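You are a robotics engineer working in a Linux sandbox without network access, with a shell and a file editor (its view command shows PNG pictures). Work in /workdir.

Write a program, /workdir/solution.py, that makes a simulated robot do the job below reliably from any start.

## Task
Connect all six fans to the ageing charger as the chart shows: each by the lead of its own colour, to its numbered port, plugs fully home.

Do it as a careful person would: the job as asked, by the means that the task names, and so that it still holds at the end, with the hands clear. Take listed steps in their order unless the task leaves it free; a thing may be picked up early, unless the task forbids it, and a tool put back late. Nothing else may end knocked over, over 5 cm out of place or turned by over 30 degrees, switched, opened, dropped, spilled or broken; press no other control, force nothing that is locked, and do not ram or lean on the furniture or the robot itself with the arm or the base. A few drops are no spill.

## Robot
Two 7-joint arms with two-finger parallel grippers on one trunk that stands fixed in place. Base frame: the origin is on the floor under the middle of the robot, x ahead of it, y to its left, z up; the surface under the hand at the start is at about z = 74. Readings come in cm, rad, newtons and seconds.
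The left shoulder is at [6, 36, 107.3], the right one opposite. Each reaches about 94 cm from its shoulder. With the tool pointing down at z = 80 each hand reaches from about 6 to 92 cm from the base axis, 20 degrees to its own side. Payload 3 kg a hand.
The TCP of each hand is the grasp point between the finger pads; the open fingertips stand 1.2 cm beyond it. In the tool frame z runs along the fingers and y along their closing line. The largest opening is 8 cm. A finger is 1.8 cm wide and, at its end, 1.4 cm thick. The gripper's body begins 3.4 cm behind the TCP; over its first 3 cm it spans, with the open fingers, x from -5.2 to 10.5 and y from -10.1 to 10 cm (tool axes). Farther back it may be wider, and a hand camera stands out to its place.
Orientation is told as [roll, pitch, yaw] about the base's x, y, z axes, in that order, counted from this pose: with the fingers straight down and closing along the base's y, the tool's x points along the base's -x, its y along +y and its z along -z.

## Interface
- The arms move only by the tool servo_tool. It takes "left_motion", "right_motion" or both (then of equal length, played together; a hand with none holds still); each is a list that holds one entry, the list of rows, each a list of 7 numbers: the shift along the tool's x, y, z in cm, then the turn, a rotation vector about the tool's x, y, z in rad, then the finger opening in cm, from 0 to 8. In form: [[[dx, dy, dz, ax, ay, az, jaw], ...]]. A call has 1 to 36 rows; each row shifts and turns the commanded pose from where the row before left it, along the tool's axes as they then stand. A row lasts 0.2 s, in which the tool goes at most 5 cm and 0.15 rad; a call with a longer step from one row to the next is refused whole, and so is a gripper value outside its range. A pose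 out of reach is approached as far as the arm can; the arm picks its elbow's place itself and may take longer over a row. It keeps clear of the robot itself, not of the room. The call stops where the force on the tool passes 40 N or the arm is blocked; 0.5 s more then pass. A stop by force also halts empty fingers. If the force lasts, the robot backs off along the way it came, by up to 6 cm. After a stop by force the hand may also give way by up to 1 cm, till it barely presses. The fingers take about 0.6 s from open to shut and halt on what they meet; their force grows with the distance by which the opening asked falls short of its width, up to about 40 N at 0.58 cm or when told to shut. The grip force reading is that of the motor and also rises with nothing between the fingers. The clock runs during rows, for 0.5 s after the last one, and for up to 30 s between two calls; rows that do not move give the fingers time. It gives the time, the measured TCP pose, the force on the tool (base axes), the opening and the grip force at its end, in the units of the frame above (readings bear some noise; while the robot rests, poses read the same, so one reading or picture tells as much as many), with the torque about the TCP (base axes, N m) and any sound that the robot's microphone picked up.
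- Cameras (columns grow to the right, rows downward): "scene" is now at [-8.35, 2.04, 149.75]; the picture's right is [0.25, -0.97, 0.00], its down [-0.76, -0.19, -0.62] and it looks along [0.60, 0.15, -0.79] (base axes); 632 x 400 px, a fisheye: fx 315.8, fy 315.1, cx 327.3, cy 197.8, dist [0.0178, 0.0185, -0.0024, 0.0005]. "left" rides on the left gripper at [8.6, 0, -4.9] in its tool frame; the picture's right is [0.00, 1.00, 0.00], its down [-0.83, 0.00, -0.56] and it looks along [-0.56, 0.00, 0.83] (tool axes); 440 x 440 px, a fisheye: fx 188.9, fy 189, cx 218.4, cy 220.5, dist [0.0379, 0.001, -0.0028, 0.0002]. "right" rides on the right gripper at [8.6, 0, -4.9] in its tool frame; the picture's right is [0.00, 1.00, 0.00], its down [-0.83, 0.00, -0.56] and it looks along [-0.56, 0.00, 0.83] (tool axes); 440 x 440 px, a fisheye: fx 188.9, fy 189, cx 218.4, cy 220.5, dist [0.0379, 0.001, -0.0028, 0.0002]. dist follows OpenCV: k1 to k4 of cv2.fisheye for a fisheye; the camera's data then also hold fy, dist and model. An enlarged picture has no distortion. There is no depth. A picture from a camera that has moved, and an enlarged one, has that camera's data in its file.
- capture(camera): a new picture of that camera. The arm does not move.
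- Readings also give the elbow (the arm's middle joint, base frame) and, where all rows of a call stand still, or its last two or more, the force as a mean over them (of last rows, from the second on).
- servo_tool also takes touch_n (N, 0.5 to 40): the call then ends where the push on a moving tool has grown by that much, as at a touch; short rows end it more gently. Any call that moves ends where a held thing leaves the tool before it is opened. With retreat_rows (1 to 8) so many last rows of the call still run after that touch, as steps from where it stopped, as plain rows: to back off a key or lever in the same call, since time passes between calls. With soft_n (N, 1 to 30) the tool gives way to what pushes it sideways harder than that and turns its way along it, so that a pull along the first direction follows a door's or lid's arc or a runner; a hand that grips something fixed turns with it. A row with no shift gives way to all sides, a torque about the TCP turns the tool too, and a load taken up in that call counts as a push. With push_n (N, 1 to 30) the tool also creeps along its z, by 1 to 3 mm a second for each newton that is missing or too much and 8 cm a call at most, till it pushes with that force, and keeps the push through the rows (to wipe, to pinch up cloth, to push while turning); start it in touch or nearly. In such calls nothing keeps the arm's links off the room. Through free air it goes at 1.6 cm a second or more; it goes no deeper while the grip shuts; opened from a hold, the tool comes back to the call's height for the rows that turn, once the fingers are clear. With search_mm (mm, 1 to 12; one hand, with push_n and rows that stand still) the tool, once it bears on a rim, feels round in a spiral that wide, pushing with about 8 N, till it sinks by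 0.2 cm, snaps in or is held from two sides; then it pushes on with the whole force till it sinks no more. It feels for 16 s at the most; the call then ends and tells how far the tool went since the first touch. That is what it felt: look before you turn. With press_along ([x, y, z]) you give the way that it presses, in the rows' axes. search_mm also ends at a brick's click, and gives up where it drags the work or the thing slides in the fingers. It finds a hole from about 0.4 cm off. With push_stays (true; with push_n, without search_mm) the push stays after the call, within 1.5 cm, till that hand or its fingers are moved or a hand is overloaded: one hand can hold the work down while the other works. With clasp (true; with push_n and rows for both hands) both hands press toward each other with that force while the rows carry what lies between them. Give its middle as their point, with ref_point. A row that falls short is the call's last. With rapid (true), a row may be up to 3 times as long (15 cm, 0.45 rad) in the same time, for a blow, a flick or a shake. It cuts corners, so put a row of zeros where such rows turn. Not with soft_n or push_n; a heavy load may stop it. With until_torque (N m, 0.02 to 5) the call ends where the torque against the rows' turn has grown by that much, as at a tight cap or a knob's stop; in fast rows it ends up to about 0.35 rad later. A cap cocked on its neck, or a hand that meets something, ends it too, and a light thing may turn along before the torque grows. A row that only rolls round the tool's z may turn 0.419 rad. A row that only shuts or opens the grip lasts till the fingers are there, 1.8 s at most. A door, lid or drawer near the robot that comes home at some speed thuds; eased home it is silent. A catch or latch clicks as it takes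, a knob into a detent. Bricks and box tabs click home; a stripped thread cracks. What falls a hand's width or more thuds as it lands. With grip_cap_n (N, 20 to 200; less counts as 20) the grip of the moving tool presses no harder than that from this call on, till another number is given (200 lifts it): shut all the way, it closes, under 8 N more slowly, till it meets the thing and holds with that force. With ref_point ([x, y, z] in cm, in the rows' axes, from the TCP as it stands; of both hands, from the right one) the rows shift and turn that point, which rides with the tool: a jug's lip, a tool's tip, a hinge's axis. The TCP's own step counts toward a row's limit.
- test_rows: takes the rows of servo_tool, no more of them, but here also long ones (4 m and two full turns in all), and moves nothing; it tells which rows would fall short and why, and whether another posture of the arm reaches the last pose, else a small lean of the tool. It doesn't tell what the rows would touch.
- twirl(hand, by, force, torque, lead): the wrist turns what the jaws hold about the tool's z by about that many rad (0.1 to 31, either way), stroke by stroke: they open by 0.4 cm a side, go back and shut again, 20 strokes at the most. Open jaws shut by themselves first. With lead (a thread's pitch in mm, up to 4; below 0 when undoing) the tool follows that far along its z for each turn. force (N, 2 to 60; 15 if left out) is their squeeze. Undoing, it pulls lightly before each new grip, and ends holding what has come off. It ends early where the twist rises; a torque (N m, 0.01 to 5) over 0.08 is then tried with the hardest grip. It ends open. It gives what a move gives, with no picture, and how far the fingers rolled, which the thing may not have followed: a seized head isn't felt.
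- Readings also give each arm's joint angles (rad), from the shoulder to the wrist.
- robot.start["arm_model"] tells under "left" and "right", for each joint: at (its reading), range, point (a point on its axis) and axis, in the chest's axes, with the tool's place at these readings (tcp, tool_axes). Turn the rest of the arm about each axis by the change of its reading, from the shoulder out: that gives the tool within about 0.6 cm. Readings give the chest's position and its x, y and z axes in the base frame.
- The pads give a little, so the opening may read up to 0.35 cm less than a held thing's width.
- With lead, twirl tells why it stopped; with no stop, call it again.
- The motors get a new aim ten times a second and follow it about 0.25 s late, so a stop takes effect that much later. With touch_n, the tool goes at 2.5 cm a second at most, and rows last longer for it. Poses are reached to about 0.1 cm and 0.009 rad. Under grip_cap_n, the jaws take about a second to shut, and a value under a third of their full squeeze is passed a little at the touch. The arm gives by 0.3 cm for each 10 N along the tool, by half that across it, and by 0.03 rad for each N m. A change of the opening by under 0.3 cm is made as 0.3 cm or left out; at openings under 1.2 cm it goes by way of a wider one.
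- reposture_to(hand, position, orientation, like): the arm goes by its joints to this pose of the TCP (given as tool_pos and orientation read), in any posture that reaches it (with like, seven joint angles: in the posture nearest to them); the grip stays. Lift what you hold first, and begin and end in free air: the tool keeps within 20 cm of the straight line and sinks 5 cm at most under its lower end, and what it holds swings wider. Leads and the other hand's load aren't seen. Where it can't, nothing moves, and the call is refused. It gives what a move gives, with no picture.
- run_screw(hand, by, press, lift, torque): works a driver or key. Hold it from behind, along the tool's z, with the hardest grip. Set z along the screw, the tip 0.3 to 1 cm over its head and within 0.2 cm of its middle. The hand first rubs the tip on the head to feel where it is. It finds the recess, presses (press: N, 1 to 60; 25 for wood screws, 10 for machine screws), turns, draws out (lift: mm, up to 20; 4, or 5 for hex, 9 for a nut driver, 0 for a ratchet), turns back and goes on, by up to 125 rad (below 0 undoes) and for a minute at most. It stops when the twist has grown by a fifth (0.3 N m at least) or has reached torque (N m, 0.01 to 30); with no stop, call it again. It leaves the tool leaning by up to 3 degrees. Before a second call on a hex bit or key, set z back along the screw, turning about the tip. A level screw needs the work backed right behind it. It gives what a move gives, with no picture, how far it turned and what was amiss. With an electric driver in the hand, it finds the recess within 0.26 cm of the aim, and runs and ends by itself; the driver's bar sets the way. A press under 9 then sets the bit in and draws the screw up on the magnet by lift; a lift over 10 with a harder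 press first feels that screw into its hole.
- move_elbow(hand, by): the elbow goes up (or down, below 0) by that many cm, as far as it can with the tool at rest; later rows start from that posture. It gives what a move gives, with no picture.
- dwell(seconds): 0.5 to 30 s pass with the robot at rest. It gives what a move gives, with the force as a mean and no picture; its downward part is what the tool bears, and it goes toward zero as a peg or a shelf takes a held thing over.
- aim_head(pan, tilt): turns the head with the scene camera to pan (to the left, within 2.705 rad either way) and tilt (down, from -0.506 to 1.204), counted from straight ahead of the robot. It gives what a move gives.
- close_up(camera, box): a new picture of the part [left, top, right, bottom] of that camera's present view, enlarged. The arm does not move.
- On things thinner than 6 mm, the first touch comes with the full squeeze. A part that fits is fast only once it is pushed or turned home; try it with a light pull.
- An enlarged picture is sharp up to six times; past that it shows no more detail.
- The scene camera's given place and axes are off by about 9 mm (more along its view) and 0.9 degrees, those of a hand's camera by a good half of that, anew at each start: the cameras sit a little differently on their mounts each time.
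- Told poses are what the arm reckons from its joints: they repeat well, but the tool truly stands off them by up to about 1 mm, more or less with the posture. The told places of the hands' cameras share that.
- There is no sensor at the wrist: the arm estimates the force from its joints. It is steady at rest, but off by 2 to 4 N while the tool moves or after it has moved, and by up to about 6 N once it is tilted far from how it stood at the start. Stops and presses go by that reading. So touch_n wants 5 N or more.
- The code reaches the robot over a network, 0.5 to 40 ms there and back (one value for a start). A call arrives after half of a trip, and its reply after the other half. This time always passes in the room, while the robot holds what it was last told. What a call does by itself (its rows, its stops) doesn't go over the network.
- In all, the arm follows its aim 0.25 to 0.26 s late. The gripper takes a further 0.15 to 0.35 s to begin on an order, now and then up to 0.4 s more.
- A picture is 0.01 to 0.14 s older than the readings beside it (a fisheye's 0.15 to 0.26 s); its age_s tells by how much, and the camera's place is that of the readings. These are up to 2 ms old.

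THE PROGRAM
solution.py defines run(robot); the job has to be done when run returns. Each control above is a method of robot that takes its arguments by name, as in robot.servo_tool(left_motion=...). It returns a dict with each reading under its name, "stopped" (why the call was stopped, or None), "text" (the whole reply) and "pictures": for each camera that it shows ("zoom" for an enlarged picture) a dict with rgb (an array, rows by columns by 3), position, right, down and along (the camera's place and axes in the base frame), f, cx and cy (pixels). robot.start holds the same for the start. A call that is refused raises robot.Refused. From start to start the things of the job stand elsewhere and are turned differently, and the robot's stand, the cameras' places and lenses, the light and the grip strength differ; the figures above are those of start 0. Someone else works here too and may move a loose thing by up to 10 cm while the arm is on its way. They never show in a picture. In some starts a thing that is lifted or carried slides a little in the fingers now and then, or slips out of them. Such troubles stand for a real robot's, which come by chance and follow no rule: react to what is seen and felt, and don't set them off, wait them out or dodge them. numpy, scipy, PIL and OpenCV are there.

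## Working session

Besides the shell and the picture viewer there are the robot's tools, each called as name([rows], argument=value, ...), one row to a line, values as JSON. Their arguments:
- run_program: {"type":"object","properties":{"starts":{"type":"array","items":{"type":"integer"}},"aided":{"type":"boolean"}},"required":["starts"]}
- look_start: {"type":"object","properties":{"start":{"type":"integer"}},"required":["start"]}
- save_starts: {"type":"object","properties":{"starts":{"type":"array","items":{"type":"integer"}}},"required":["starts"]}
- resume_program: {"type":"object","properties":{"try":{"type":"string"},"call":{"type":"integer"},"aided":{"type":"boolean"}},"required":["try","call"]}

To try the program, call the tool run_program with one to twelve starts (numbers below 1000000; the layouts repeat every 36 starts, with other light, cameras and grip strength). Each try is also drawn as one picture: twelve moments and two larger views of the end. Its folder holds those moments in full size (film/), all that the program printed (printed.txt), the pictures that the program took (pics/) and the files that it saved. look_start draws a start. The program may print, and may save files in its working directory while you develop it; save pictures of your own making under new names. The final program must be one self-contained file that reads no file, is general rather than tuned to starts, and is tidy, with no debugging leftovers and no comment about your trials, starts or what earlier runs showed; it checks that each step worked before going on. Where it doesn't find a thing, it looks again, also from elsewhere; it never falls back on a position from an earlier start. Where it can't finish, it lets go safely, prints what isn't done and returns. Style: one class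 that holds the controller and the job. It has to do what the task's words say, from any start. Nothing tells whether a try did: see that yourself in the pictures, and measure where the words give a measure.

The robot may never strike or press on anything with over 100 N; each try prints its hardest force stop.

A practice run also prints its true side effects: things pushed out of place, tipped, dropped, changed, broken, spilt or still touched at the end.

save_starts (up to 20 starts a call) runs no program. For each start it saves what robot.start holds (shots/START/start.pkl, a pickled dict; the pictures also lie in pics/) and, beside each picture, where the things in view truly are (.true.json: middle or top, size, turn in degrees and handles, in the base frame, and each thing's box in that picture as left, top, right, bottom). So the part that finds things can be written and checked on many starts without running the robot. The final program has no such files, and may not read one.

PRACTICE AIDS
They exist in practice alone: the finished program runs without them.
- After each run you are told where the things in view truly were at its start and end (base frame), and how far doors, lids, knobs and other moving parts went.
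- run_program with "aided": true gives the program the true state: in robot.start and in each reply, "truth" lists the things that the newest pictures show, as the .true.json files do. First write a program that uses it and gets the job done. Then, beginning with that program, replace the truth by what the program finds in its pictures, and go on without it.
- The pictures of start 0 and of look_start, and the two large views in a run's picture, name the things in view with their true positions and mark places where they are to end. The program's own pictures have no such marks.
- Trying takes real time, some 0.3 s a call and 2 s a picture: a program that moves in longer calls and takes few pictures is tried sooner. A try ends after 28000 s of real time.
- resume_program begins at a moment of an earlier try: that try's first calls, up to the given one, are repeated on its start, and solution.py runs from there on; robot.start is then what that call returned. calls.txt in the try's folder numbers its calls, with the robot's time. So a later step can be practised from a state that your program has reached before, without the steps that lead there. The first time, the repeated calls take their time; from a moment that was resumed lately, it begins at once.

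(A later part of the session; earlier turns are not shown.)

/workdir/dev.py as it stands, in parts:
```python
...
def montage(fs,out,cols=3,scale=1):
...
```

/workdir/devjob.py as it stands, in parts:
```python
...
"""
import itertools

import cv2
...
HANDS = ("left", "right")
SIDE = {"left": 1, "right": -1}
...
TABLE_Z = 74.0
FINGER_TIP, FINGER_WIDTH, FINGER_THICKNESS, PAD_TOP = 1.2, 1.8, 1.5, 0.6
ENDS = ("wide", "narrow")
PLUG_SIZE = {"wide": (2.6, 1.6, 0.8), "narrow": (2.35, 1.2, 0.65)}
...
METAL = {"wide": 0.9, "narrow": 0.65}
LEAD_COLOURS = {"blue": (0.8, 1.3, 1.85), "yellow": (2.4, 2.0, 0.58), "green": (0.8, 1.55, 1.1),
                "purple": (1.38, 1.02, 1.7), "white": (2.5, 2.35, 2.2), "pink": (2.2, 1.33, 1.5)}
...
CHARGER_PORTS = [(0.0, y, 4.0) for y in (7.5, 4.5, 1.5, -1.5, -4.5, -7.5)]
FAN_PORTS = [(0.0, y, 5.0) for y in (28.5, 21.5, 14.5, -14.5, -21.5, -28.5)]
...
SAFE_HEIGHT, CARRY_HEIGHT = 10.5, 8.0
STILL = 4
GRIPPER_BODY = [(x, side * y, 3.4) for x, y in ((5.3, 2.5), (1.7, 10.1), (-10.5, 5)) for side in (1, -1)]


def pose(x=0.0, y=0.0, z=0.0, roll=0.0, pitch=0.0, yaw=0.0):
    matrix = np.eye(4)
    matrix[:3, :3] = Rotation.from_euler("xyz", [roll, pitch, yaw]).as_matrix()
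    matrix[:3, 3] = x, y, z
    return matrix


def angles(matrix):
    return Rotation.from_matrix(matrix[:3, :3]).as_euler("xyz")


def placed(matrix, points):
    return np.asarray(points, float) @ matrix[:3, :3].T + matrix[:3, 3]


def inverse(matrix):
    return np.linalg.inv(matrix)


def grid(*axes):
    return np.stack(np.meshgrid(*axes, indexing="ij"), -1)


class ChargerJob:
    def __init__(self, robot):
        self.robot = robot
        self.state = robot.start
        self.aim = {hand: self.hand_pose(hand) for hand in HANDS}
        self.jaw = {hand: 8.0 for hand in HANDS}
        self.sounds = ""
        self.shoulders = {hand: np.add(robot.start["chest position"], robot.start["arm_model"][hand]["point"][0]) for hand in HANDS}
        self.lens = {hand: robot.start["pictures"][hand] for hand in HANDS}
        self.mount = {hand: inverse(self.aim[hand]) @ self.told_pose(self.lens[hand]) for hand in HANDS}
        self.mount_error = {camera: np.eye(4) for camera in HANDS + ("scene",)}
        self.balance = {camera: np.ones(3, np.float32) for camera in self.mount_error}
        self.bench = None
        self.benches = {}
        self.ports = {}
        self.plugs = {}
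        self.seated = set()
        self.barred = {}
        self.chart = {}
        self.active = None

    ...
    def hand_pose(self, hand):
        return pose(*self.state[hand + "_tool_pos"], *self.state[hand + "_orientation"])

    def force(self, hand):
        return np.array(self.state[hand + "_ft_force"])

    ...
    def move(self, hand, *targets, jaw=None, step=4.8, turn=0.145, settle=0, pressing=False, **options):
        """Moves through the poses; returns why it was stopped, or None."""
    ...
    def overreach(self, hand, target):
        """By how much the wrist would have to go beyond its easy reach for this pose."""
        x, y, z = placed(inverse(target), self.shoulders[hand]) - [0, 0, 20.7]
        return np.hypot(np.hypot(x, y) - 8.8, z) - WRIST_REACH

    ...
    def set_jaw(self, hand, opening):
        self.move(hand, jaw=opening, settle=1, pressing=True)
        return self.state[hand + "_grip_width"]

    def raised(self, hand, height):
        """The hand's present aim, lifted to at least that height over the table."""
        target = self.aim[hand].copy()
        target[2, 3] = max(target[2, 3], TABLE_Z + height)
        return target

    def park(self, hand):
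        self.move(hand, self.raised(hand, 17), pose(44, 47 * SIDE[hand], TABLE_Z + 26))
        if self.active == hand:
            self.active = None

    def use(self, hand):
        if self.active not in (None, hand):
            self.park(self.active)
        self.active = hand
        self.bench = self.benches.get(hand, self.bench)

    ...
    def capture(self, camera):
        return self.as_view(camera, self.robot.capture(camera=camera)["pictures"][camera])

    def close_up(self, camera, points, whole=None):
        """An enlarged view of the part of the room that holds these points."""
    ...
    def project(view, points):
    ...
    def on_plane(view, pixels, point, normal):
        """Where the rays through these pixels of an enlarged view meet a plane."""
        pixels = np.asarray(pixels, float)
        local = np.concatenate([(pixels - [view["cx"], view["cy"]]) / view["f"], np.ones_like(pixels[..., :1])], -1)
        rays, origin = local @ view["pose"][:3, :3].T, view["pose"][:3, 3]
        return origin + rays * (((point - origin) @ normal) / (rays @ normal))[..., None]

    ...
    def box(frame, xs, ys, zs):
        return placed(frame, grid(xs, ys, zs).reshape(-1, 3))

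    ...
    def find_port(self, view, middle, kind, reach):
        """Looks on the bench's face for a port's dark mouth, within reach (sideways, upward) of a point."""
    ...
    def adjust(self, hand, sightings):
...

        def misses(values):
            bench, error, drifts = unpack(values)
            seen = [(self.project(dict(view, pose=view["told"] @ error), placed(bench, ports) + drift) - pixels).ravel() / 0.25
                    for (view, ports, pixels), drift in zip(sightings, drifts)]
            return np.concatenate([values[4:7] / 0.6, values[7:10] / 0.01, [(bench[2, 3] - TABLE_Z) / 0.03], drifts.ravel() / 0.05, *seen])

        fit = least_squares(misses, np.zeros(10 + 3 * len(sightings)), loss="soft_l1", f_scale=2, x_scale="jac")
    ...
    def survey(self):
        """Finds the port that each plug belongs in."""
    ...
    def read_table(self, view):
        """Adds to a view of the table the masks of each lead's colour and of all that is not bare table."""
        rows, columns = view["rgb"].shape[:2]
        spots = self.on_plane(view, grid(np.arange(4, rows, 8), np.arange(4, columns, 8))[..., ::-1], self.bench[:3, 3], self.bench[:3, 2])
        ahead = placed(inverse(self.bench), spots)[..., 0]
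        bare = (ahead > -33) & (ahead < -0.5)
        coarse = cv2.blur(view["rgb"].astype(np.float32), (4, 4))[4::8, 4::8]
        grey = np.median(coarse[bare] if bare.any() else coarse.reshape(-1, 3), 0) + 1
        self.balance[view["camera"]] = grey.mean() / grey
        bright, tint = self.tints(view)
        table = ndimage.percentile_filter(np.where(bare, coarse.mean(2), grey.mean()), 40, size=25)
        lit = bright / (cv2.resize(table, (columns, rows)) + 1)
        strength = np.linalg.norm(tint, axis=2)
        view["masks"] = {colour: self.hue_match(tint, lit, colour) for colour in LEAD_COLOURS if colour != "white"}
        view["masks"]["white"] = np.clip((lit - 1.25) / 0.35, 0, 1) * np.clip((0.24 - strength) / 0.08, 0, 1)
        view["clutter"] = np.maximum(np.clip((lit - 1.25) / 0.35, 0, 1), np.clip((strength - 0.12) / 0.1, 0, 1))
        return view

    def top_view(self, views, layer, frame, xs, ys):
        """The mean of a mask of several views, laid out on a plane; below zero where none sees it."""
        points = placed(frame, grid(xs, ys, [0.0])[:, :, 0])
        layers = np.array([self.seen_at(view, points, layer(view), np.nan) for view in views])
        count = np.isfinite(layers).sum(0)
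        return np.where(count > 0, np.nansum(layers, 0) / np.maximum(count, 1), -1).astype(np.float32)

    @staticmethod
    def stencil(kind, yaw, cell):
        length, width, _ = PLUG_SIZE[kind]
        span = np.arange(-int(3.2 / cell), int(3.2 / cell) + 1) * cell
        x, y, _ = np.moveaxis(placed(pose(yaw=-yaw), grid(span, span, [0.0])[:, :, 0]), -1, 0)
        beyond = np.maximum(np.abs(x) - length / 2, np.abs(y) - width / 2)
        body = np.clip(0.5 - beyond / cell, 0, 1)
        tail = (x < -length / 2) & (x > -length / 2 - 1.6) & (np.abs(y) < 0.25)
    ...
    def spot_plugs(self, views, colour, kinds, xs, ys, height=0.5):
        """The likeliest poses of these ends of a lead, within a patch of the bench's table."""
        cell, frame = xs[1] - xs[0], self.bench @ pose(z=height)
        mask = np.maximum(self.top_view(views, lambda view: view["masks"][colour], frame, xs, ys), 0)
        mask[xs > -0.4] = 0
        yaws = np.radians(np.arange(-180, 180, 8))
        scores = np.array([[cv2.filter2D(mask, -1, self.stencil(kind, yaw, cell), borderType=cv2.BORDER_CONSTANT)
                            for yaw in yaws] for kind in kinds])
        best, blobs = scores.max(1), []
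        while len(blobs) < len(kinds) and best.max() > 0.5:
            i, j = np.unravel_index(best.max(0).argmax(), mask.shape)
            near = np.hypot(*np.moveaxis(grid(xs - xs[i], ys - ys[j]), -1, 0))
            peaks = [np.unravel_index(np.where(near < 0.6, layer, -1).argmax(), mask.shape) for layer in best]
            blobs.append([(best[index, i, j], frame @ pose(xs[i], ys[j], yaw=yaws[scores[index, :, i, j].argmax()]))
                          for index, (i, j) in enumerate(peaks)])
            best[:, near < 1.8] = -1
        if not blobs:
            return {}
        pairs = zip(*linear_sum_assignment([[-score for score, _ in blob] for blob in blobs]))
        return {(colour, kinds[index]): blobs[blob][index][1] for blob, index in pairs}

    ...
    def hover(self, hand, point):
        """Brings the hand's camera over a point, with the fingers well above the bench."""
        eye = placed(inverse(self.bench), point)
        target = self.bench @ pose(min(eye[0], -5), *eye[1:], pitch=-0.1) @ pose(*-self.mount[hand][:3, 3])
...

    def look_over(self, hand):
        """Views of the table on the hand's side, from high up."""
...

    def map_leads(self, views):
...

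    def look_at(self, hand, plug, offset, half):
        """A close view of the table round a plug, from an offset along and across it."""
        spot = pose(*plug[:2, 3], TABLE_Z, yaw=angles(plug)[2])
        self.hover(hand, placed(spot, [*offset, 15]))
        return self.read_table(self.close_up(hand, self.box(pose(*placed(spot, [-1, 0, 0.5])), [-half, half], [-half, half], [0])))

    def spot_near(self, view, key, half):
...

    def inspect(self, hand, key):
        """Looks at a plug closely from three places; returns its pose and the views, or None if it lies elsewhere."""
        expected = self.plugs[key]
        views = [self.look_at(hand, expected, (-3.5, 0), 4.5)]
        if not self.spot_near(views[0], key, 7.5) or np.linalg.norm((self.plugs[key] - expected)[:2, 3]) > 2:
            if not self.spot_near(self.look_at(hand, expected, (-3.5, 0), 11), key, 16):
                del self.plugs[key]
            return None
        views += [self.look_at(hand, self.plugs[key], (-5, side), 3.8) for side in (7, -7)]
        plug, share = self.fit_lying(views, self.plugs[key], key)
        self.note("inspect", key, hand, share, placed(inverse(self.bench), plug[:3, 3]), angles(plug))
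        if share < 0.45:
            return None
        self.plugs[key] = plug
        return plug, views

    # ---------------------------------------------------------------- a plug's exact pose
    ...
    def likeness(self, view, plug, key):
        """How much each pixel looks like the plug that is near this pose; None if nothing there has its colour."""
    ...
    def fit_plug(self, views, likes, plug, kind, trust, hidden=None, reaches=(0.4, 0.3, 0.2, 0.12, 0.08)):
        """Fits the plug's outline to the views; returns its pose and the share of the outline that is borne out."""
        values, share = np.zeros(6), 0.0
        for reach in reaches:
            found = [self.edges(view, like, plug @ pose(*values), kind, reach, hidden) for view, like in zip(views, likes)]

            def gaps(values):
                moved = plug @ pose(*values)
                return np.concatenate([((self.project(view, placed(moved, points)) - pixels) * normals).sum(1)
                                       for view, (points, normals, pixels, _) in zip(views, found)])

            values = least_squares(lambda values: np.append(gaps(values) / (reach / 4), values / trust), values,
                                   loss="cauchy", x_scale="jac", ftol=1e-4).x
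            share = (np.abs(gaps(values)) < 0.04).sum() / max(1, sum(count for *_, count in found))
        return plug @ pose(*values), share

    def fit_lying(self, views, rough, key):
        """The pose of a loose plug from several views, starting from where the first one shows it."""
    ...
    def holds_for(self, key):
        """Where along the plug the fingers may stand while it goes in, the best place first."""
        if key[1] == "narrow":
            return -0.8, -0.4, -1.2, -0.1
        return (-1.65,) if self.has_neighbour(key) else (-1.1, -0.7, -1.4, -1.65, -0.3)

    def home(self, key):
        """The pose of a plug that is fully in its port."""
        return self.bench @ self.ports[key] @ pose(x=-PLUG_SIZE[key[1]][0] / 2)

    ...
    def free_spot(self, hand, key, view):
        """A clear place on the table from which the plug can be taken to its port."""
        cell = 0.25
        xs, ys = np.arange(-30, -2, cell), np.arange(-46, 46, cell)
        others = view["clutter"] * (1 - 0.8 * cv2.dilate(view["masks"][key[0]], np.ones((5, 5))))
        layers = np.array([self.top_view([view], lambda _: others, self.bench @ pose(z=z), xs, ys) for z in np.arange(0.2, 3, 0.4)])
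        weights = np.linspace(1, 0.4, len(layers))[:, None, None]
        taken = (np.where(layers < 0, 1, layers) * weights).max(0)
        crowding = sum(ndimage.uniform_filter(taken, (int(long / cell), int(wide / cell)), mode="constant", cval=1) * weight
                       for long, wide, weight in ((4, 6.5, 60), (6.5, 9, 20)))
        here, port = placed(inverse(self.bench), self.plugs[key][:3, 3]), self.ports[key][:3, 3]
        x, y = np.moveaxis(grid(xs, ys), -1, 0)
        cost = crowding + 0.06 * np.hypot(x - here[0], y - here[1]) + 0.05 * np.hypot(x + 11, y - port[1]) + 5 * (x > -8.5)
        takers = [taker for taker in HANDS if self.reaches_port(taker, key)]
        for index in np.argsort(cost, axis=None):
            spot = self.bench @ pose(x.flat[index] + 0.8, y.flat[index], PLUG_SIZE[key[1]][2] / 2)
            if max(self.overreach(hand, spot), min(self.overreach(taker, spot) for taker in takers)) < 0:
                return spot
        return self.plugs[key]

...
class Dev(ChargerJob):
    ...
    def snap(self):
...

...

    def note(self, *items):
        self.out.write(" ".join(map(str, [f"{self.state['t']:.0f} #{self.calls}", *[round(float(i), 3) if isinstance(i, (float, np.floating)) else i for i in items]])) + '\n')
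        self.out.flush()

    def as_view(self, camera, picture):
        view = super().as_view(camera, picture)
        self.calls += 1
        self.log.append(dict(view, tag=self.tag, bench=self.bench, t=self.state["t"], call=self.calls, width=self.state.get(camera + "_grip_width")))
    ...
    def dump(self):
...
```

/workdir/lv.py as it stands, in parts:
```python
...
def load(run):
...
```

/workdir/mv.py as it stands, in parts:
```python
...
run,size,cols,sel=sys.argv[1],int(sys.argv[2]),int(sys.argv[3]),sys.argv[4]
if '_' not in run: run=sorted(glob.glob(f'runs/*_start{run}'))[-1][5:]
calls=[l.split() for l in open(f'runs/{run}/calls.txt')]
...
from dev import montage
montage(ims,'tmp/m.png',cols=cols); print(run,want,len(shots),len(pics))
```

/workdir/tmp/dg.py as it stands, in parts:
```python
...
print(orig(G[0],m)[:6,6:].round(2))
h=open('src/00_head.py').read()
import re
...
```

```bash
cd /workdir && cp -r src tmp/src_v1 && python3 - <<'EOF'
s=open('src/00_head.py').read()
s=s.replace('''GRIPPER_BODY = [(x, side * y, 3.4) for x, y in ((5.3, 2.5), (1.7, 10.1), (-10.5, 5)) for side in (1, -1)]
''','''CELL = 0.12
LOW_TIP, HIGH_TIP = 0.12, 0.42
REAR_HOLD = -1.8
ATTEMPTS = 8
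''')
s=s.replace("import itertools\n","import collections\nimport functools\nimport itertools\n")
open('src/00_head.py','w').write(s)

s=open('src/10_arms.py').read()
s=s.replace('''        self.barred = {}
''','''        self.barred = collections.defaultdict(set)
        self.attempts = collections.Counter()
''')
s=s.replace('''        target = self.aim[hand].copy()
        target[2, 3] = max(target[2, 3], TABLE_Z + height)
        return target
''','''        return lifted(self.aim[hand], height)
''')
s=s.replace('''        """The hand's present aim, lifted to at least that height over the table."""
''','')
open('src/10_arms.py','w').write(s)

s=open('src/00_head.py').read()
s=s.replace('''def grid(*axes):''','''def lifted(matrix, height):
    """The pose, raised to at least that height over the table."""
    return pose(z=max(0, TABLE_Z + height - matrix[2, 3])) @ matrix


def grid(*axes):''')
open('src/00_head.py','w').write(s)

s=open('src/40_fit.py').read()
s=s.replace('''            values = least_squares(lambda values: np.append(gaps(values) / (reach / 4), values / trust), values,
                                   loss="cauchy", x_scale="jac", ftol=1e-4).x
''','''            def misses(values):
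                scaled = gaps(values) / (reach / 4)
                return np.append(np.sign(scaled) * np.sqrt(np.log1p(scaled ** 2)), values / trust)

            values = least_squares(misses, values, x_scale="jac", ftol=1e-4).x
''')
open('src/40_fit.py','w').write(s)

s=open('src/30_find.py').read()
s=s.replace('''        view["clutter"] = np.maximum(np.clip((lit - 1.25) / 0.35, 0, 1), np.clip((strength - 0.12) / 0.1, 0, 1))
        return view
''','''        view["clutter"] = np.maximum(np.clip((lit - 1.25) / 0.35, 0, 1), np.clip((strength - 0.12) / 0.1, 0, 1))
        return view

    def cover(self, view, plug, kind, margin):
        """The pixels that a plug's body and metal take up."""
        length, width, height = np.array(PLUG_SIZE[kind]) / 2 + margin
        corners = self.project(view, self.box(plug, [-length, length + METAL[kind]], [-width, width], [-height, height]))
        hull = cv2.convexHull(np.clip(corners, -3000, 3000).round().astype(np.int32))
        return cv2.fillConvexPoly(np.zeros(view["rgb"].shape[:2], np.uint8), hull, 1) > 0

    def loose_mask(self, view, colour):
        mask = view["masks"][colour].copy()
        for kind in ENDS:
            if (colour, kind) in self.seated:
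                mask[self.cover(view, self.home((colour, kind)), kind, 0.4)] = 0
        return mask
''')
s=s.replace('lambda view: view["masks"][colour], frame, xs, ys), 0)','lambda view: self.loose_mask(view, colour), frame, xs, ys), 0)')
old=s[s.index("    def inspect(self"):]
new='''    def inspect(self, hand, key):
        """Looks at a plug closely from three places; returns the views, or None if it lies elsewhere."""
        expected = self.plugs[key]
        views = [self.look_at(hand, expected, (0, 0), 6)]
        if not self.spot_near(views[0], key, 7.5) or np.linalg.norm((self.plugs[key] - expected)[:2, 3]) > 2.5:
            if not self.spot_near(self.look_at(hand, expected, (-3.5, 0), 12), key, 16):
                del self.plugs[key]
            return None
        views += [self.look_at(hand, self.plugs[key], (-7, side), 5.5) for side in (7.5, -7.5)]
        self.plugs[key], share = self.fit_lying(views, self.plugs[key], key)
        self.note("inspect", key, hand, share, placed(inverse(self.bench), self.plugs[key][:3, 3]), angles(self.plugs[key]))
        if share < 0.4:
            del self.plugs[key]
            return None
        return views
'''
s=s.replace(old,new)
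s=s.replace("placed(spot, [-1, 0, 0.5])","placed(spot, [-1.5, 0, 0.5])")
open('src/30_find.py','w').write(s)
EOF
cat > src/50_grasp.py <<'EOF'

    # ---------------------------------------------------------------- what lies round a plug

    def strands(self, views, plug, key):
        """For each colour, the points round a plug at which the views agree on a cable or another plug."""
        table, itself, unseen = -1, -2, -3
        heights = np.arange(-1.5, 6.5, 0.16)
        points = placed(pose(*plug[:2, 3], TABLE_Z, yaw=angles(plug)[2]), grid(np.arange(-8.5, 5, CELL), np.arange(-6, 6, CELL), heights))
        labels = []
        for view in views:
            masks = np.array([view["masks"][colour] for colour in LEAD_COLOURS])
            label = np.where(masks.max(0) > 0.5, masks.argmax(0), table)
            own = (label == list(LEAD_COLOURS).index(key[0])) | (masks.argmax(0) == list(LEAD_COLOURS).index("white")) & (key[0] == "white")
            label[self.cover(view, plug, key[1], 0.1) & (own | (label == table))] = itself
            pixels = np.clip(self.project(view, points).round() + 1, 0, np.add(label.shape[::-1], 1)).astype(int)
            labels.append(np.pad(label, 1, constant_values=unseen)[pixels[..., 1], pixels[..., 0]])
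        labels = np.array(labels)
        excused = (labels == unseen) | ((labels != table) & (heights < plug[2, 3] - TABLE_Z + 0.2))
        before_face = placed(inverse(self.bench), points)[..., 0] < -0.5
        found = {}
        for index, colour in enumerate(LEAD_COLOURS):
            votes = labels == index
            taken = before_face & (votes.sum(0) > 1) & (votes | excused | ((labels == itself) & (colour == key[0]))).all(0)
            runs = ndimage.label(taken, np.pad(np.ones((1, 1, 3)), ((1, 1), (1, 1), (0, 0))))[0][taken] - 1
            middles = np.array([np.bincount(runs, axis) / np.bincount(runs) for axis in points[taken].T]).T
            found[colour] = middles[(np.bincount(runs) > 1) & (middles[:, 2] > TABLE_Z - 0.3)]
        return found

    @staticmethod
    def follow_cable(points, plug, kind):
        """Poses along the cable that leaves a plug, and which of the points lie on it."""
        course = [plug @ pose(x=-PLUG_SIZE[kind][0] / 2 - back) for back in (0.1, 0.7)]
        while len(course) < 12:
            near = points[np.linalg.norm((points - placed(course[-1], [-0.7, 0, 0])) * [1, 1, 0.6], axis=1) < 0.5]
            if len(near) < 3:
                break
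            x, y, z = course[-2][:3, 3] - near.mean(0)
            course.append(pose(*near.mean(0), pitch=-np.arctan2(z, np.hypot(x, y)), yaw=np.arctan2(y, x)))
        gaps = np.linalg.norm((points[:, None] - np.array(course)[:, :3, 3]) * [1, 1, 0.6], axis=2)
        return course[3::2], gaps.min(1) < 0.65

    def surroundings(self, views, key):
        """Places to hold a plug's own cable by, and the points of all else that lies or hangs round it."""
        strands = self.strands(views, self.plugs[key], key)
        course, own = self.follow_cable(strands[key[0]], self.plugs[key], key[1])
        strands[key[0]] = strands[key[0]][~own]
        return course, np.concatenate(list(strands.values()))

    # ---------------------------------------------------------------- picking up and laying down

    def has_neighbour(self, key):
        return any(0 < abs(self.ports[key][1, 3] - self.ports[other][1, 3]) < 4 for other in self.seated)

    def holds_for(self, key):
        """Where along the plug the fingers may stand while it goes in, the best place first."""
        if key[1] == "narrow":
            return -0.8, -0.4, -1.2, -0.1
        return (REAR_HOLD,) if self.has_neighbour(key) else (-1.1, -0.7, -1.4, -0.3, REAR_HOLD)

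    def home(self, key):
        """The pose of a plug that is fully in its port."""
        return self.bench @ self.ports[key] @ pose(x=-PLUG_SIZE[key[1]][0] / 2)

    def reaches_port(self, hand, key):
        return self.overreach(hand, self.home(key) @ pose(self.holds_for(key)[0] + 0.5, 0, 1)) < 1

    def body_clears(self, target):
        """Whether the gripper's hub, rail and camera keep off the table, the charger, the fans and the seated plugs."""
        solids = [self.box(self.bench, [0, 1.5], np.arange(-31, 31.1, 0.5), [7.3])]
        solids += [self.box(self.home(key), [-2.2, -1.2, 0], [-0.8, 0.8], [0.4]) for key in self.seated]
        x, y, z = placed(inverse(target), np.concatenate(solids)).T
        hub, rail = (np.hypot(x, y) < 5.45) & (z > 4.05), (np.abs(x) < 2) & (np.abs(y) < 10.4) & (z > 3)
        return not (hub | rail).any() and self.box(target, [-10.5, 2], [-10, 10], [3.2])[:, 2].min() > TABLE_Z + 1.2

    def grips(self, hand, key, course):
        """All ways to take a plug, as (name, cost, pose of the hand, width of what it holds, whether it can go in so)."""
        plug = self.plugs[key]
        _, width, height = PLUG_SIZE[key[1]]
        holds = self.holds_for(key) if self.reaches_port(hand, key) else ()
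        places = [(along, plug @ pose(x=along), width, height) for along in dict.fromkeys(holds + (-0.5, 0.2, -1.2, 0.9, REAR_HOLD))]
        places += [(-3.0 - index, place, 0.6, 0.5) for index, place in enumerate(course)]
        for (along, place, wide, high), tip, skew, lean in itertools.product(
                places, (LOW_TIP, HIGH_TIP), (0, 0.15, -0.15, 0.3, -0.3, 0.6, -0.6), (1, 0)):
            _, pitch, yaw = angles(place)
            on_cable = along < REAR_HOLD
            if tip == HIGH_TIP and along <= REAR_HOLD or not -2.6 < (yaw + skew) * SIDE[hand] < 1.3:
                continue
            target = pose(*place[:3, 3], pitch=pitch * lean * (not on_cable), yaw=yaw + skew) @ pose(z=FINGER_TIP + tip - high / 2)
            lowest = self.box(target, [-FINGER_WIDTH / 2, FINGER_WIDTH / 2], [0], [-FINGER_TIP])[:, 2].min() - TABLE_Z
            target = pose(z=(0.05 if on_cable else tip) - lowest if place[2, 3] < TABLE_Z + 0.5 else max(0, tip - lowest) - 0.2 * on_cable) @ target
            direct = along in holds and abs(skew) < (0.2 if along == REAR_HOLD else 0.4) and abs(pitch * (1 - lean)) < 0.1
            cost = 0.1 * holds.index(along) if direct else 2 + 0.1 * abs(along + 0.5) + on_cable
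            if self.body_clears(target) and self.overreach(hand, target) < 1:
                across = wide / np.cos(skew) + FINGER_WIDTH * abs(np.tan(skew))
                yield (along, tip), cost + 0.8 * (tip == HIGH_TIP) + 2 * abs(skew) - 0.01 * lean, target, across, direct

    def choose_grip(self, hand, key, course, others):
        """The least crowded way to take a plug: (name, pose of the hand, opening, whether it can go in so)."""
        low = others[others[:, 2] < self.plugs[key][2, 3] + PLUG_SIZE[key[1]][2] / 2 + 0.25]
        choices = []
        for name, cost, target, across, direct in self.grips(hand, key, course):
            x, y, z = placed(inverse(target), low).T
            for play in (0.4, 0.22):
                hit = (np.abs(x) < FINGER_WIDTH / 2 + 0.05) & (np.abs(y) < across / 2 + play + FINGER_THICKNESS) & (z > -FINGER_TIP - 0.08)
                crowding = min(6 * hit.sum() * CELL ** 2, 3 + hit.sum() * CELL ** 2)
                choices.append((cost + crowding + 0.2 * (play < 0.3) + 3 * (name in self.barred[key]), name, target, across + 2 * play, direct))
        best = min(choices, key=lambda choice: choice[0], default=None)
        self.note("grip", best and (round(best[0], 2), best[1], round(best[3], 2), best[4], angles(inverse(self.plugs[key]) @ best[2])))
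        return best and best[1:]

    def way_in(self, over, opening, others):
        """Where the shut fingers can come down to push aside the cables that hang over a plug; None if none does."""
        x, y, z = placed(inverse(over), others).T
        x, y = x[z > -FINGER_TIP - 0.1], y[z > -FINGER_TIP - 0.1]

        def crowding(ahead, aside, gap):
            return ((np.abs(x - ahead) < FINGER_WIDTH / 2 + 0.4) & (np.abs(y - aside) < gap / 2 + FINGER_THICKNESS + 0.4)).sum()

        if crowding(0, 0, opening) < 4:
            return None
        shifts = grid(np.arange(-4, 3.1, 0.5), np.arange(-4, 4.1, 0.5)).reshape(-1, 2)
        entries = (over @ pose(*shift) for shift in sorted(shifts, key=lambda shift: np.linalg.norm(shift) + 0.5 * crowding(*shift, 0)))
        return next(filter(self.body_clears, entries), over)

    def take(self, hand, key, target, opening, others):
        """Comes down round a plug and shuts the fingers on it; returns whether they hold something."""
        top = self.plugs[key][2, 3] + PLUG_SIZE[key[1]][2] / 2
        over = pose(z=max(0.5, top + FINGER_TIP + 0.2 - target[2, 3])) @ target
        entry = self.way_in(over, opening, others)
        self.note("entry", None if entry is None else (inverse(over) @ entry)[:2, 3])
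        first = over if entry is None else entry
        if self.move(hand, lifted(first, SAFE_HEIGHT), first @ pose(z=5.5), jaw=opening if entry is None else 0, settle=1):
            return False
        if self.move(hand, first @ pose(z=1.5), first @ pose(z=0.5), first, step=2, settle=1 + (entry is None)):
            return False
        if entry is not None and (self.move(hand, over, step=0.8, settle=1) or self.move(hand, jaw=opening, settle=3)):
            return False
        lag = pose(*(over - self.hand_pose(hand))[:3, 3])
        self.move(hand, lag @ target, step=0.2, touch_n=7, settle=1, pressing=True)
        short = (inverse(target) @ self.hand_pose(hand))[2, 3]
        self.note("down", lag[:3, 3], (inverse(target) @ self.hand_pose(hand))[:3, 3])
        return short < 0.45 and self.set_jaw(hand, 0) > 0.12

    def let_go(self, hand):
        self.set_jaw(hand, self.state[hand + "_grip_width"] + 0.9)
        self.move(hand, self.raised(hand, SAFE_HEIGHT), step=3)

    def free_spot(self, hand, key, held):
        """A clear place near a loose plug from which it can be taken to its port, with its cable drawn rather than pushed there."""
        here = inverse(self.bench) @ self.plugs[key]
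        self.hover(hand, placed(self.bench, [here[0, 3] - 4, here[1, 3], 26]))
        view = self.read_table(self.close_up(hand, self.box(self.bench, [-26, -2], here[1, 3] + np.array([-16, 16]), [0])))
        others = view["clutter"] * (1 - 0.8 * cv2.dilate(view["masks"][key[0]], np.ones((5, 5))))
        cell = 0.25
        xs, ys = np.arange(-30, -2, cell), np.arange(-46, 46, cell)
        layers = np.array([self.top_view([view], lambda _: others, self.bench @ pose(z=z), xs, ys) for z in (0.2, 0.6, 1.0)])
        crowding = sum(ndimage.uniform_filter(np.abs(layers).max(0), (int(long / cell), int(wide / cell)), mode="constant", cval=1) * weight
                       for long, wide, weight in ((4, 6, 40), (6, 8, 10)))
        x, y = np.moveaxis(grid(xs + 1, ys), -1, 0)
        anchor = placed(here, [-15, 0, 0])
        slack = 15 - np.hypot(x - anchor[0], y - anchor[1])
        cost = crowding + 0.15 * np.hypot(x - here[0, 3], y - here[1, 3]) + 0.6 * np.maximum(slack, 0) + 0.02 * np.abs(y - self.ports[key][1, 3])
        yaws = np.clip(np.arctan2(y - anchor[1], x - anchor[0]), -0.3, 0.3)
        takers = [taker for taker in HANDS if self.reaches_port(taker, key)]
        for index in np.argsort(np.where(x > -6.5, np.inf, cost), axis=None)[:4000]:
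            spot = self.bench @ pose(x.flat[index], y.flat[index], PLUG_SIZE[key[1]][2] / 2, yaw=yaws.flat[index])
            grip, next_grip = spot @ inverse(held), spot @ pose(-0.8, 0, 0.9)
            if (max(self.overreach(hand, grip) - 1, min((self.overreach(taker, next_grip) for taker in takers), default=0)) < 0
                    and self.body_clears(grip) and self.body_clears(pose(x=0.5) @ next_grip)):
                return spot
        return self.plugs[key]

    def lay_down(self, hand, key, held, spot, height):
        """Carries the plug at that height to a spot of the table, and leaves it there."""
        target = pose(z=0.1) @ spot @ inverse(held)
        target = lifted(target, FINGER_TIP + 0.2 + FINGER_WIDTH / 2 * abs(np.sin(angles(target)[1])))
        self.note("lay", placed(inverse(self.bench), spot[:3, 3]), angles(spot)[2])
        self.move(hand, self.raised(hand, height), lifted(target, height), pose(z=1) @ target, step=1.5)
        self.move(hand, target, step=0.25, touch_n=7, settle=1)
        self.let_go(hand)
        self.plugs[key] = spot
EOF
cat > src/60_insert.py <<'EOF'

    # ---------------------------------------------------------------- plugging in

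    def holding(self, hand, kind):
        return -0.36 < self.state[hand + "_grip_width"] - PLUG_SIZE[kind][1] < 0.08

    def measure_held(self, hand, key, held, port):
        """Looks at the plug between the fingers and at its port; returns its pose in the hand (None if unsure) and the view."""
        kind = key[1]
        corners = self.box(self.hand_pose(hand) @ held, [-2.8, 2.2], [-1.6, 1.6], [-0.8, 0.8])
        view = self.close_up(hand, np.concatenate([corners, self.box(port, [0], [-1.2, 1.2], [-0.8, 0.8])]))
        fingers, gap = view["hand"], self.state[hand + "_grip_width"]

        def hidden(points):
            rays = view["pose"][:3, 3] + (points - view["pose"][:3, 3]) * np.linspace(0.6, 1, 60)[:, None, None]
            x, y, z = np.moveaxis(placed(inverse(fingers), rays), -1, 0)
            return ((np.abs(x) < 1.0) & (z > -1.3) & (np.abs(y) - gap / 2 > np.where(z < PAD_TOP, -0.1, 0.7))).any(0)

        like = self.likeness(view, fingers @ held, key)
        if like is None:
            return None, view
        trust = np.array([0.15, 0.05, 0.04, 0.01 if gap < PLUG_SIZE[kind][1] - 0.05 else 0.1, 0.02, 0.005])
        plug, share = self.fit_plug([view], [like], fingers @ held, kind, trust, hidden)
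        self.note("held", share, gap, (inverse(fingers) @ plug)[:3, 3], angles(inverse(fingers) @ plug), "prior", held[:3, 3], angles(held))
        self.note("keep", dict(held=held, fit=inverse(fingers) @ plug, key=key))
        return (inverse(fingers) @ plug if share > 0.6 else None), view

    def push_home(self, hand, key, held, port):
        """Pushes the held plug into the port from just before it; returns whether it snapped in."""
        metal = METAL[key[1]]

        def at(depth):
            return port @ pose(x=depth - metal - PLUG_SIZE[key[1]][0] / 2) @ inverse(held)

        self.move(hand, at(-0.5), step=0.8, settle=2)
        lag = pose(*(at(-0.5) - self.hand_pose(hand))[:3, 3] * [0, 1, 1])
        snaps = self.sounds.count("snap")
        stopped = self.move(hand, lag @ at(-0.3), lag @ at(metal + 0.75), step=0.17, touch_n=27, settle=1, pressing=True)
        reached = inverse(at(metal)) @ self.hand_pose(hand)
        self.note("push", lag[1:3, 3], reached[:3, 3], angles(reached), self.force(hand), self.state.get("heard"))
        if self.sounds.count("snap") == snaps:
            self.move(hand, at(-2), step=0.8, pressing=True)
            return False
        if not stopped:
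            self.move(hand, lag @ at(metal + reached[0, 3] + 0.03), step=0.4, settle=1, pressing=True)
        return True

    def withdraw(self, hand, key, held):
        """Opens the fingers just enough to slide them off the seated plug, and rises."""
        length, width, _ = PLUG_SIZE[key[1]]
        self.set_jaw(hand, max(self.state[hand + "_grip_width"] + 0.33, width + (0.2 if self.has_neighbour(key) else 0.6)))
        if self.has_neighbour(key):
            overlap = FINGER_WIDTH / 2 + length / 2 - held[0, 3]
            self.move(hand, pose(*-self.bench[:3, 0] * (overlap + 0.5)) @ self.aim[hand], step=0.5, pressing=True)
        self.move(hand, pose(z=1.5) @ self.aim[hand], self.raised(hand, SAFE_HEIGHT), step=2.5)

    def fit_to_push(self, key, held):
        roll, pitch, _ = angles(held)
        overlap = FINGER_WIDTH / 2 + PLUG_SIZE[key[1]][0] / 2 - held[0, 3]
        return abs(roll) < 0.22 and abs(pitch) < 0.2 and 0.15 < overlap < (0.65 if self.has_neighbour(key) else 2.3)

    def plug_in(self, hand, key, held):
        """Takes the held plug to its port and pushes it in; returns whether it is home."""
        kind = key[1]
        port = self.bench @ self.ports[key]
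        standoff = port @ pose(x=-2.1 - METAL[kind] - PLUG_SIZE[kind][0] / 2)
        if self.move(hand, pose(z=1.5) @ self.aim[hand], self.raised(hand, CARRY_HEIGHT), lifted(standoff @ inverse(held), CARRY_HEIGHT), step=3):
            return False
        for rise in (0.08, 0.25, -0.08):
            if self.move(hand, standoff @ inverse(held), step=1.5, settle=STILL) or not self.holding(hand, kind):
                return False
            held, view = self.measure_held(hand, key, held, port)
            if held is None or not self.fit_to_push(key, held):
                return False
            mouth = self.find_port(view, port[:3, 3], kind, (0.35, 0.3))
            self.note("mouth", None if mouth is None else mouth - port[:3, 3])
            shift = np.zeros(3) if mouth is None else mouth - port[:3, 3]
            if self.push_home(hand, key, held, pose(*shift) @ port @ pose(z=rise)):
                self.withdraw(hand, key, held)
                return True
        return False

    def press_home(self, hand, key):
        """Presses on the back of a plug in its port, with a finger either side of its sleeve."""
        back = self.home(key) @ pose(-PLUG_SIZE[key[1]][0] / 2 - FINGER_WIDTH / 2, 0, 0.8)
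        before = back @ pose(x=-1.1)
        self.move(hand, self.raised(hand, SAFE_HEIGHT), lifted(before, SAFE_HEIGHT), before @ pose(z=2), jaw=1.6)
        if not self.move(hand, before, step=0.5, touch_n=7, settle=1):
            self.set_jaw(hand, 0.72)
            self.move(hand, back @ pose(x=0.75), step=0.2, touch_n=22, settle=1, pressing=True)
            self.note("press", key, (inverse(back) @ self.hand_pose(hand))[:3, 3], self.force(hand), self.state.get("heard"))
            self.move(hand, before, step=0.8, pressing=True)
        self.let_go(hand)

    def seat_error(self, views, key):
        """How far a plug stands out of its port and how far it is askew; None if it isn't there."""
        home = self.home(key)
        likes = [self.likeness(view, home, key) for view in views]
        if any(like is None for like in likes):
            return None
        plug, share = self.fit_plug(views, likes, home, key[1], np.array([0.3, 0.2, 0.2, 0.05, 0.1, 0.1]))
        front = placed(inverse(home) @ plug, [PLUG_SIZE[key[1]][0] / 2, 0, 0]) - [PLUG_SIZE[key[1]][0] / 2, 0, 0]
        self.note("seat", key, share, front, angles(inverse(home) @ plug))
        if share < 0.35 or np.abs(front[1:]).max() > 0.4:
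            return None
        return -front[0], np.abs(angles(inverse(home) @ plug)[1:]).max()

    def check_ports(self):
        """Looks at all plugs that should be in; forgets those that aren't, and returns those that need a press."""
        slack = []
        for ports in (FAN_PORTS[:3], CHARGER_PORTS[:3], CHARGER_PORTS[3:], FAN_PORTS[3:]):
            keys = [key for key in self.seated if tuple(self.ports[key][:3, 3]) in ports]
            if not keys:
                continue
            middle = np.mean(ports, 0) - [1.5, 0, 0]
            hand = min(HANDS, key=lambda hand: self.overreach(hand, self.bench @ pose(*middle)))
            self.use(hand)
            views = []
            for aside in (-4, 4):
                self.hover(hand, placed(self.bench, [-6, middle[1] + aside, 18]))
                views.append(self.close_up(hand, np.concatenate([self.box(self.home(key), [-3, 2], [-2, 2], [0]) for key in keys])))
            for key in keys:
                error = self.seat_error(views, key)
                if error is None:
                    self.seated.remove(key)
                elif error[0] > 0.12 or error[1] > 0.09:
                    slack.append((hand, key))
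        self.sounds = ""
        return slack
EOF
cat > src/70_job.py <<'EOF'

    # ---------------------------------------------------------------- the job

    def choose_hand(self, key):
        def cost(hand):
            pick = self.overreach(hand, self.plugs[key] @ pose(self.holds_for(key)[0], 0, 0.9))
            port = self.overreach(hand, self.home(key))
            return max(pick, port, -4) + 20 * (pick > 0.8) + 10 * (not self.reaches_port(hand, key)) - 1.5 * (hand == self.active) + 0.01 * port

        return min(HANDS, key=cost)

    def hindrance(self, key, other):
        """How much the cable of a plug, once that is in its port, will be in the way of taking another."""
        port = self.ports[key][:2, 3]
        way = placed(inverse(self.bench) @ self.plugs[key], [-20, 0, 0])[:2] - port
        share = np.linspace(0, 1, 25)[:, None]
        cable = port + (1 - share) ** 2 * [-3, 0] + 2 * share * (1 - share) * [-13, 0] + share ** 2 * way * 22 / np.linalg.norm(way)
        grip = placed(inverse(self.bench) @ self.plugs[other], [-1, 0, 0])[:2]
        outer = abs(self.ports[key[0], "narrow"][1, 3]) > abs(self.ports[other[0], "narrow"][1, 3])
        return np.exp(-(np.linalg.norm(cable - grip, axis=1).min() / 3.5) ** 2) * np.interp(grip[0], [-13, -8], [3, 1]) + 0.04 * outer

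    def next_plug(self):
        """The first plug of the order that hangs the fewest cables over plugs that are still loose."""
        keys = frozenset(key for key in self.plugs if self.attempts[key] < ATTEMPTS)
        hindrance = {pair: self.hindrance(*pair) for pair in itertools.permutations(keys, 2)}

        def cost(first, rest):
            return sum(hindrance[first, other] for other in rest - {first}) + least(rest - {first})

        @functools.lru_cache(None)
        def least(rest):
            return min((cost(first, rest) for first in rest), default=0)

        return min(sorted(keys), default=None, key=lambda key: cost(key, keys) + 0.03 * (self.choose_hand(key) != self.active)
                   + 0.7 * max(self.attempts[key] - 3, 0))

    def search_table(self):
        """Looks over the table while a loose plug's place is unknown."""
        for hand in sorted(HANDS, key=lambda hand: hand != self.active):
            if len(self.plugs) + len(self.seated) < len(self.ports):
                self.map_leads(self.look_over(hand))

    def connect(self, key):
        """Makes one attempt at a plug: puts it in, or lays it where it is easier to take."""
        self.attempts[key] += 1
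        hand = self.choose_hand(key)
        self.use(hand)
        views = self.inspect(hand, key)
        if views is None:
            return
        course, others = self.surroundings(views, key)
        self.note("keep", dict(plug=self.plugs[key], key=key, seated=set(self.seated)))
        grip = self.choose_grip(hand, key, course, others)
        if grip is None:
            return
        name, target, opening, direct = grip
        spot = None if direct else self.free_spot(hand, key, inverse(target) @ pose(*self.plugs[key][:3, 3], yaw=angles(target)[2]))
        if not self.take(hand, key, target, opening, others):
            self.barred[key].add(name)
            self.let_go(hand)
            return
        self.barred[key].clear()
        lying = inverse(self.hand_pose(hand)) @ self.plugs[key]
        held = pose(lying[0, 3], 0, lying[2, 3], pitch=angles(lying)[1])
        height = 3.5
        self.note("took", self.state[hand + "_grip_width"], held[:3, 3])
        if direct and self.holding(hand, key[1]) and self.fit_to_push(key, held):
            if self.plug_in(hand, key, held):
                self.seated.add(key)
                del self.plugs[key]
                return
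            height = CARRY_HEIGHT
        if self.state[hand + "_grip_width"] < 0.12:
            self.let_go(hand)
            del self.plugs[key]
            return
        self.lay_down(hand, key, held, self.plugs[key] if spot is None else spot, height)

    def work(self):
        """Plugs in all that is loose and checks the ports, till nothing is amiss or nothing more can be done."""
        for _ in range(4):
            self.search_table()
            while (key := self.next_plug()) is not None:
                self.note("=====", key)
                self.connect(key)
                if "pop" in self.sounds:
                    self.check_ports()
                self.search_table()
            slack = self.check_ports()
            if len(self.seated) == len(self.ports) and not slack:
                return
            for hand, key in slack:
                self.use(hand)
                self.press_home(hand, key)
EOF
python3 - <<'EOF'
s=open('/workdir/devtail.py').read()
s=s.replace('''    def note(self, *items):
''','''    def note(self, *items):
        if items[0] == "keep":
            return self.log[-1].update(items[1])
        if items[0] == "=====":
            self.tag = " ".join(items[1])
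            self.snap()
''')
open('/workdir/devtail.py','w').write(s)
EOF
cat > t3.py <<'EOF'


def run(robot):
    job = Dev(robot)
    t0 = time.time()
    try:
        job.tag = "survey"
        if job.survey():
            job.work()
        job.park(job.active)
        job.tag = "end"
        job.close_up("scene", job.box(job.bench, [-30, 5], [-36, 36], [0]), job.capture("scene"))
        print("seated", len(job.seated), "attempts", sum(job.attempts.values()), "real", round(time.time() - t0))
    finally:
        job.dump()
EOF
./build.sh t3.py; python3 --version
cat > tmp/g2.py <<'EOF'
from lv import *
from devjob import *
import sys,time
import matplotlib; matplotlib.use('Agg'); import matplotlib.pyplot as plt
run=sys.argv[1]; calls=[int(c) for c in sys.argv[2].split(',')]
j=load(run); j.note=lambda *a:print(*a)
if not hasattr(j,'shoulders'): j.shoulders={'left':np.array([6,36,107.3]),'right':np.array([6,-36,107.3])}
j.barred=collections.defaultdict(set)
fig,ax=plt.subplots(2,len(calls),figsize=(4.2*len(calls),8.4),squeeze=False)
for n,c in enumerate(calls):
    i=[k for k,v in enumerate(j.log) if v['call']==c][0]
    vs=j.log[i-2:i+1]; key=vs[2].get('key') or tuple(vs[2]['tag'].split()[:2]); j.bench=vs[0]['bench']; j.seated=vs[2].get('seated',set())
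    for v in vs: j.read_table(v)
    if 'plug' in vs[2]: plug=vs[2]['plug']
    else:
        mid=j.on_plane(vs[0],np.array(vs[0]['rgb'].shape[1::-1])/2,j.bench[:3,3],j.bench[:3,2])
        j.plugs[key]=pose(*mid); j.spot_near(vs[0],key,7.5); plug,sh=j.fit_lying(vs,j.plugs[key],key)
    j.plugs[key]=plug
    t=time.time(); course,others=j.surroundings(vs,key); t1=time.time()
    g=j.choose_grip(vs[0]['camera'],key,course,others); print(c,key,'time',round(t1-t,2),round(time.time()-t1,2))
    lev=pose(*plug[:2,3],TABLE_Z,yaw=angles(plug)[2]); o=placed(inverse(lev),others)
    a=ax[1,n]; sc=a.scatter(o[:,1],o[:,0],c=o[:,2],s=4,vmin=0,vmax=5,cmap='turbo'); a.set_xlim(-6,6); a.set_ylim(5,-8.5); a.set_aspect(1)
    def rect(T,xs,ys,col):
        p=placed(inverse(lev)@T,[[xs[0],ys[0],0],[xs[1],ys[0],0],[xs[1],ys[1],0],[xs[0],ys[1],0],[xs[0],ys[0],0]]); a.plot(p[:,1],p[:,0],col,lw=1)
    L,W,H=PLUG_SIZE[key[1]]; rect(plug,(-L/2,L/2),(-W/2,W/2),'k')
    for p in course: q=placed(inverse(lev),p[:3,3]); a.plot(q[1],q[0],'k+')
    if g:
        name,target,op,direct=g
        rect(target,(-.9,.9),(op/2,op/2+1.4),'m'); rect(target,(-.9,.9),(-op/2,-op/2-1.4),'m')
        over=pose(z=max(0.5, plug[2,3]+H/2 + FINGER_TIP + 0.2 - target[2, 3])) @ target
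        e=j.way_in(over,op,others)
        if e is not None: rect(e,(-.9,.9),(-1.4,1.4),'g')
        a.set_title(f"{c} {name} {direct}")
    ax[0,n].imshow(vs[0]['rgb']); ax[0,n].axis('off')
plt.colorbar(sc); plt.tight_layout(); plt.savefig('tmp/m.png',dpi=80)
EOF
PYTHONPATH=$PYTHONPATH:. python3 tmp/g2.py 018_start0 35,76,193,234,404
```

```text
Python 3.13.15Traceback (most recent call last):
  File "/workdir/tmp/g2.py", line 4, in <module>
    import matplotlib; matplotlib.use('Agg'); import matplotlib.pyplot as plt
    ^^^^^^^^^^^^^^^^^
ModuleNotFoundError: No module named 'matplotlib'
```

```bash
cd /workdir && cat > tmp/g2.py <<'EOF'
from lv import *
from devjob import *
import sys,time
run=sys.argv[1]; calls=[int(c) for c in sys.argv[2].split(',')]
if '_' not in run: run=sorted(glob.glob(f'runs/*_start{run}'))[-1][5:]
j=load(run); j.note=lambda *a:print(*a)
if not hasattr(j,'shoulders'): j.shoulders={'left':np.array([6,36,107.3]),'right':np.array([6,-36,107.3])}
j.barred=collections.defaultdict(set)
top=[];bot=[];S=380
for n,c in enumerate(calls):
    i=[k for k,v in enumerate(j.log) if v['call']==c][0]
    vs=j.log[i-2:i+1]; key=vs[2].get('key') or tuple(vs[2]['tag'].split()[:2]); j.bench=vs[0]['bench']; j.seated=vs[2].get('seated',set())
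    for v in vs: j.read_table(v)
    if 'plug' in vs[2]: plug=vs[2]['plug']
    else:
        mid=j.on_plane(vs[0],np.array(vs[0]['rgb'].shape[1::-1])/2,j.bench[:3,3],j.bench[:3,2])
        j.plugs[key]=pose(*mid); j.spot_near(vs[0],key,7.5); plug,sh=j.fit_lying(vs,j.plugs[key],key)
    j.plugs[key]=plug
    t=time.time(); course,others=j.surroundings(vs,key); t1=time.time()
    g=j.choose_grip(vs[0]['camera'],key,course,others); print(c,key,'time',round(t1-t,2),round(time.time()-t1,2))
    lev=pose(*plug[:2,3],TABLE_Z,yaw=angles(plug)[2]); o=placed(inverse(lev),others)
    im=np.full((S,S,3),255,np.uint8); k=S/13.5
    P=lambda q:(int((q[1]+6.75)*k),int((q[0]+8.5)*k))
    cm=cv2.applyColorMap(np.arange(256,dtype=np.uint8)[None],cv2.COLORMAP_TURBO)[0,:,::-1]
    for q in o[np.argsort(o[:,2])]: cv2.circle(im,P(q),2,tuple(int(x) for x in cm[int(np.clip(q[2]/5*255,0,255))]),-1)
    for z in range(6): cv2.putText(im,str(z),(5+z*14,S-5),0,.5,tuple(int(x) for x in cm[int(z/5*255)]),2)
    def rect(T,xs,ys,col):
        p=placed(inverse(lev)@T,[[xs[0],ys[0],0],[xs[1],ys[0],0],[xs[1],ys[1],0],[xs[0],ys[1],0]]); cv2.polylines(im,[np.array([P(q) for q in p])],True,col,1)
    L,W,H=PLUG_SIZE[key[1]]; rect(plug,(-L/2,L/2),(-W/2,W/2),(0,0,0))
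    for p in course: cv2.drawMarker(im,P(placed(inverse(lev),p[:3,3])),(0,0,0),0,8)
    if g:
        name,target,op,direct=g
        rect(target,(-.9,.9),(op/2,op/2+1.4),(255,0,255)); rect(target,(-.9,.9),(-op/2,-op/2-1.4),(255,0,255))
        over=pose(z=max(0.5, plug[2,3]+H/2 + FINGER_TIP + 0.2 - target[2, 3])) @ target
        e=j.way_in(over,op,others)
        if e is not None: rect(e,(-.9,.9),(-1.4,1.4),(0,160,0))
        cv2.putText(im,f"{c} {name} {direct}",(4,14),0,.45,(0,0,0),1)
    near=(np.abs(o[:,0]+1)<2)&(np.abs(o[:,1])<3)
    if near.any(): print('  heights near',np.percentile(o[near,2],[5,25,50,75,95]))
    r=vs[0]['rgb']; q=S/max(r.shape[:2]); top.append(cv2.resize(r,None,fx=q,fy=q)); bot.append(im)
montage(top+bot,'tmp/m.png',cols=len(calls))
EOF
PYTHONPATH=$PYTHONPATH:. python3 tmp/g2.py 018_start0 35,76,193,234,404
```

```text
grip (np.float64(1.58), (-0.8, 0.42), np.float64(2.0), np.True_, array([-0.067, -0.028,  0.002]))
35 ('pink', 'narrow') time 0.2 0.07
  heights near [0.22 0.26 0.42 0.42 6.18]
grip (np.float64(0.79), (-1.1, 0.42), np.float64(2.4), np.True_, array([-0.021,  0.   ,  0.   ]))
76 ('pink', 'wide') time 0.16 0.07
  heights near [0.036 0.26  0.26  0.34  0.42 ]
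grip (np.float64(-0.01), (-0.8, 0.12), np.float64(2.0), np.True_, array([0.043, 0.   , 0.   ]))
193 ('purple', 'narrow') time 0.16 0.06
  heights near [0.1  0.5  2.02 2.5  2.82]
grip (np.float64(-0.01), (-1.1, 0.12), np.float64(2.4), np.True_, array([0.906, 0.   , 0.   ]))
234 ('purple', 'wide') time 0.17 0.07
  heights near [0.02 2.1  2.66 2.98 3.38]
grip (np.float64(1.15), (-0.1, 0.12), np.float64(2.0), np.True_, array([0.042, 0.   , 0.   ]))
404 ('green', 'narrow') time 0.16 0.07
  heights near [0.34 0.98 2.42 2.82 3.3 ]
```

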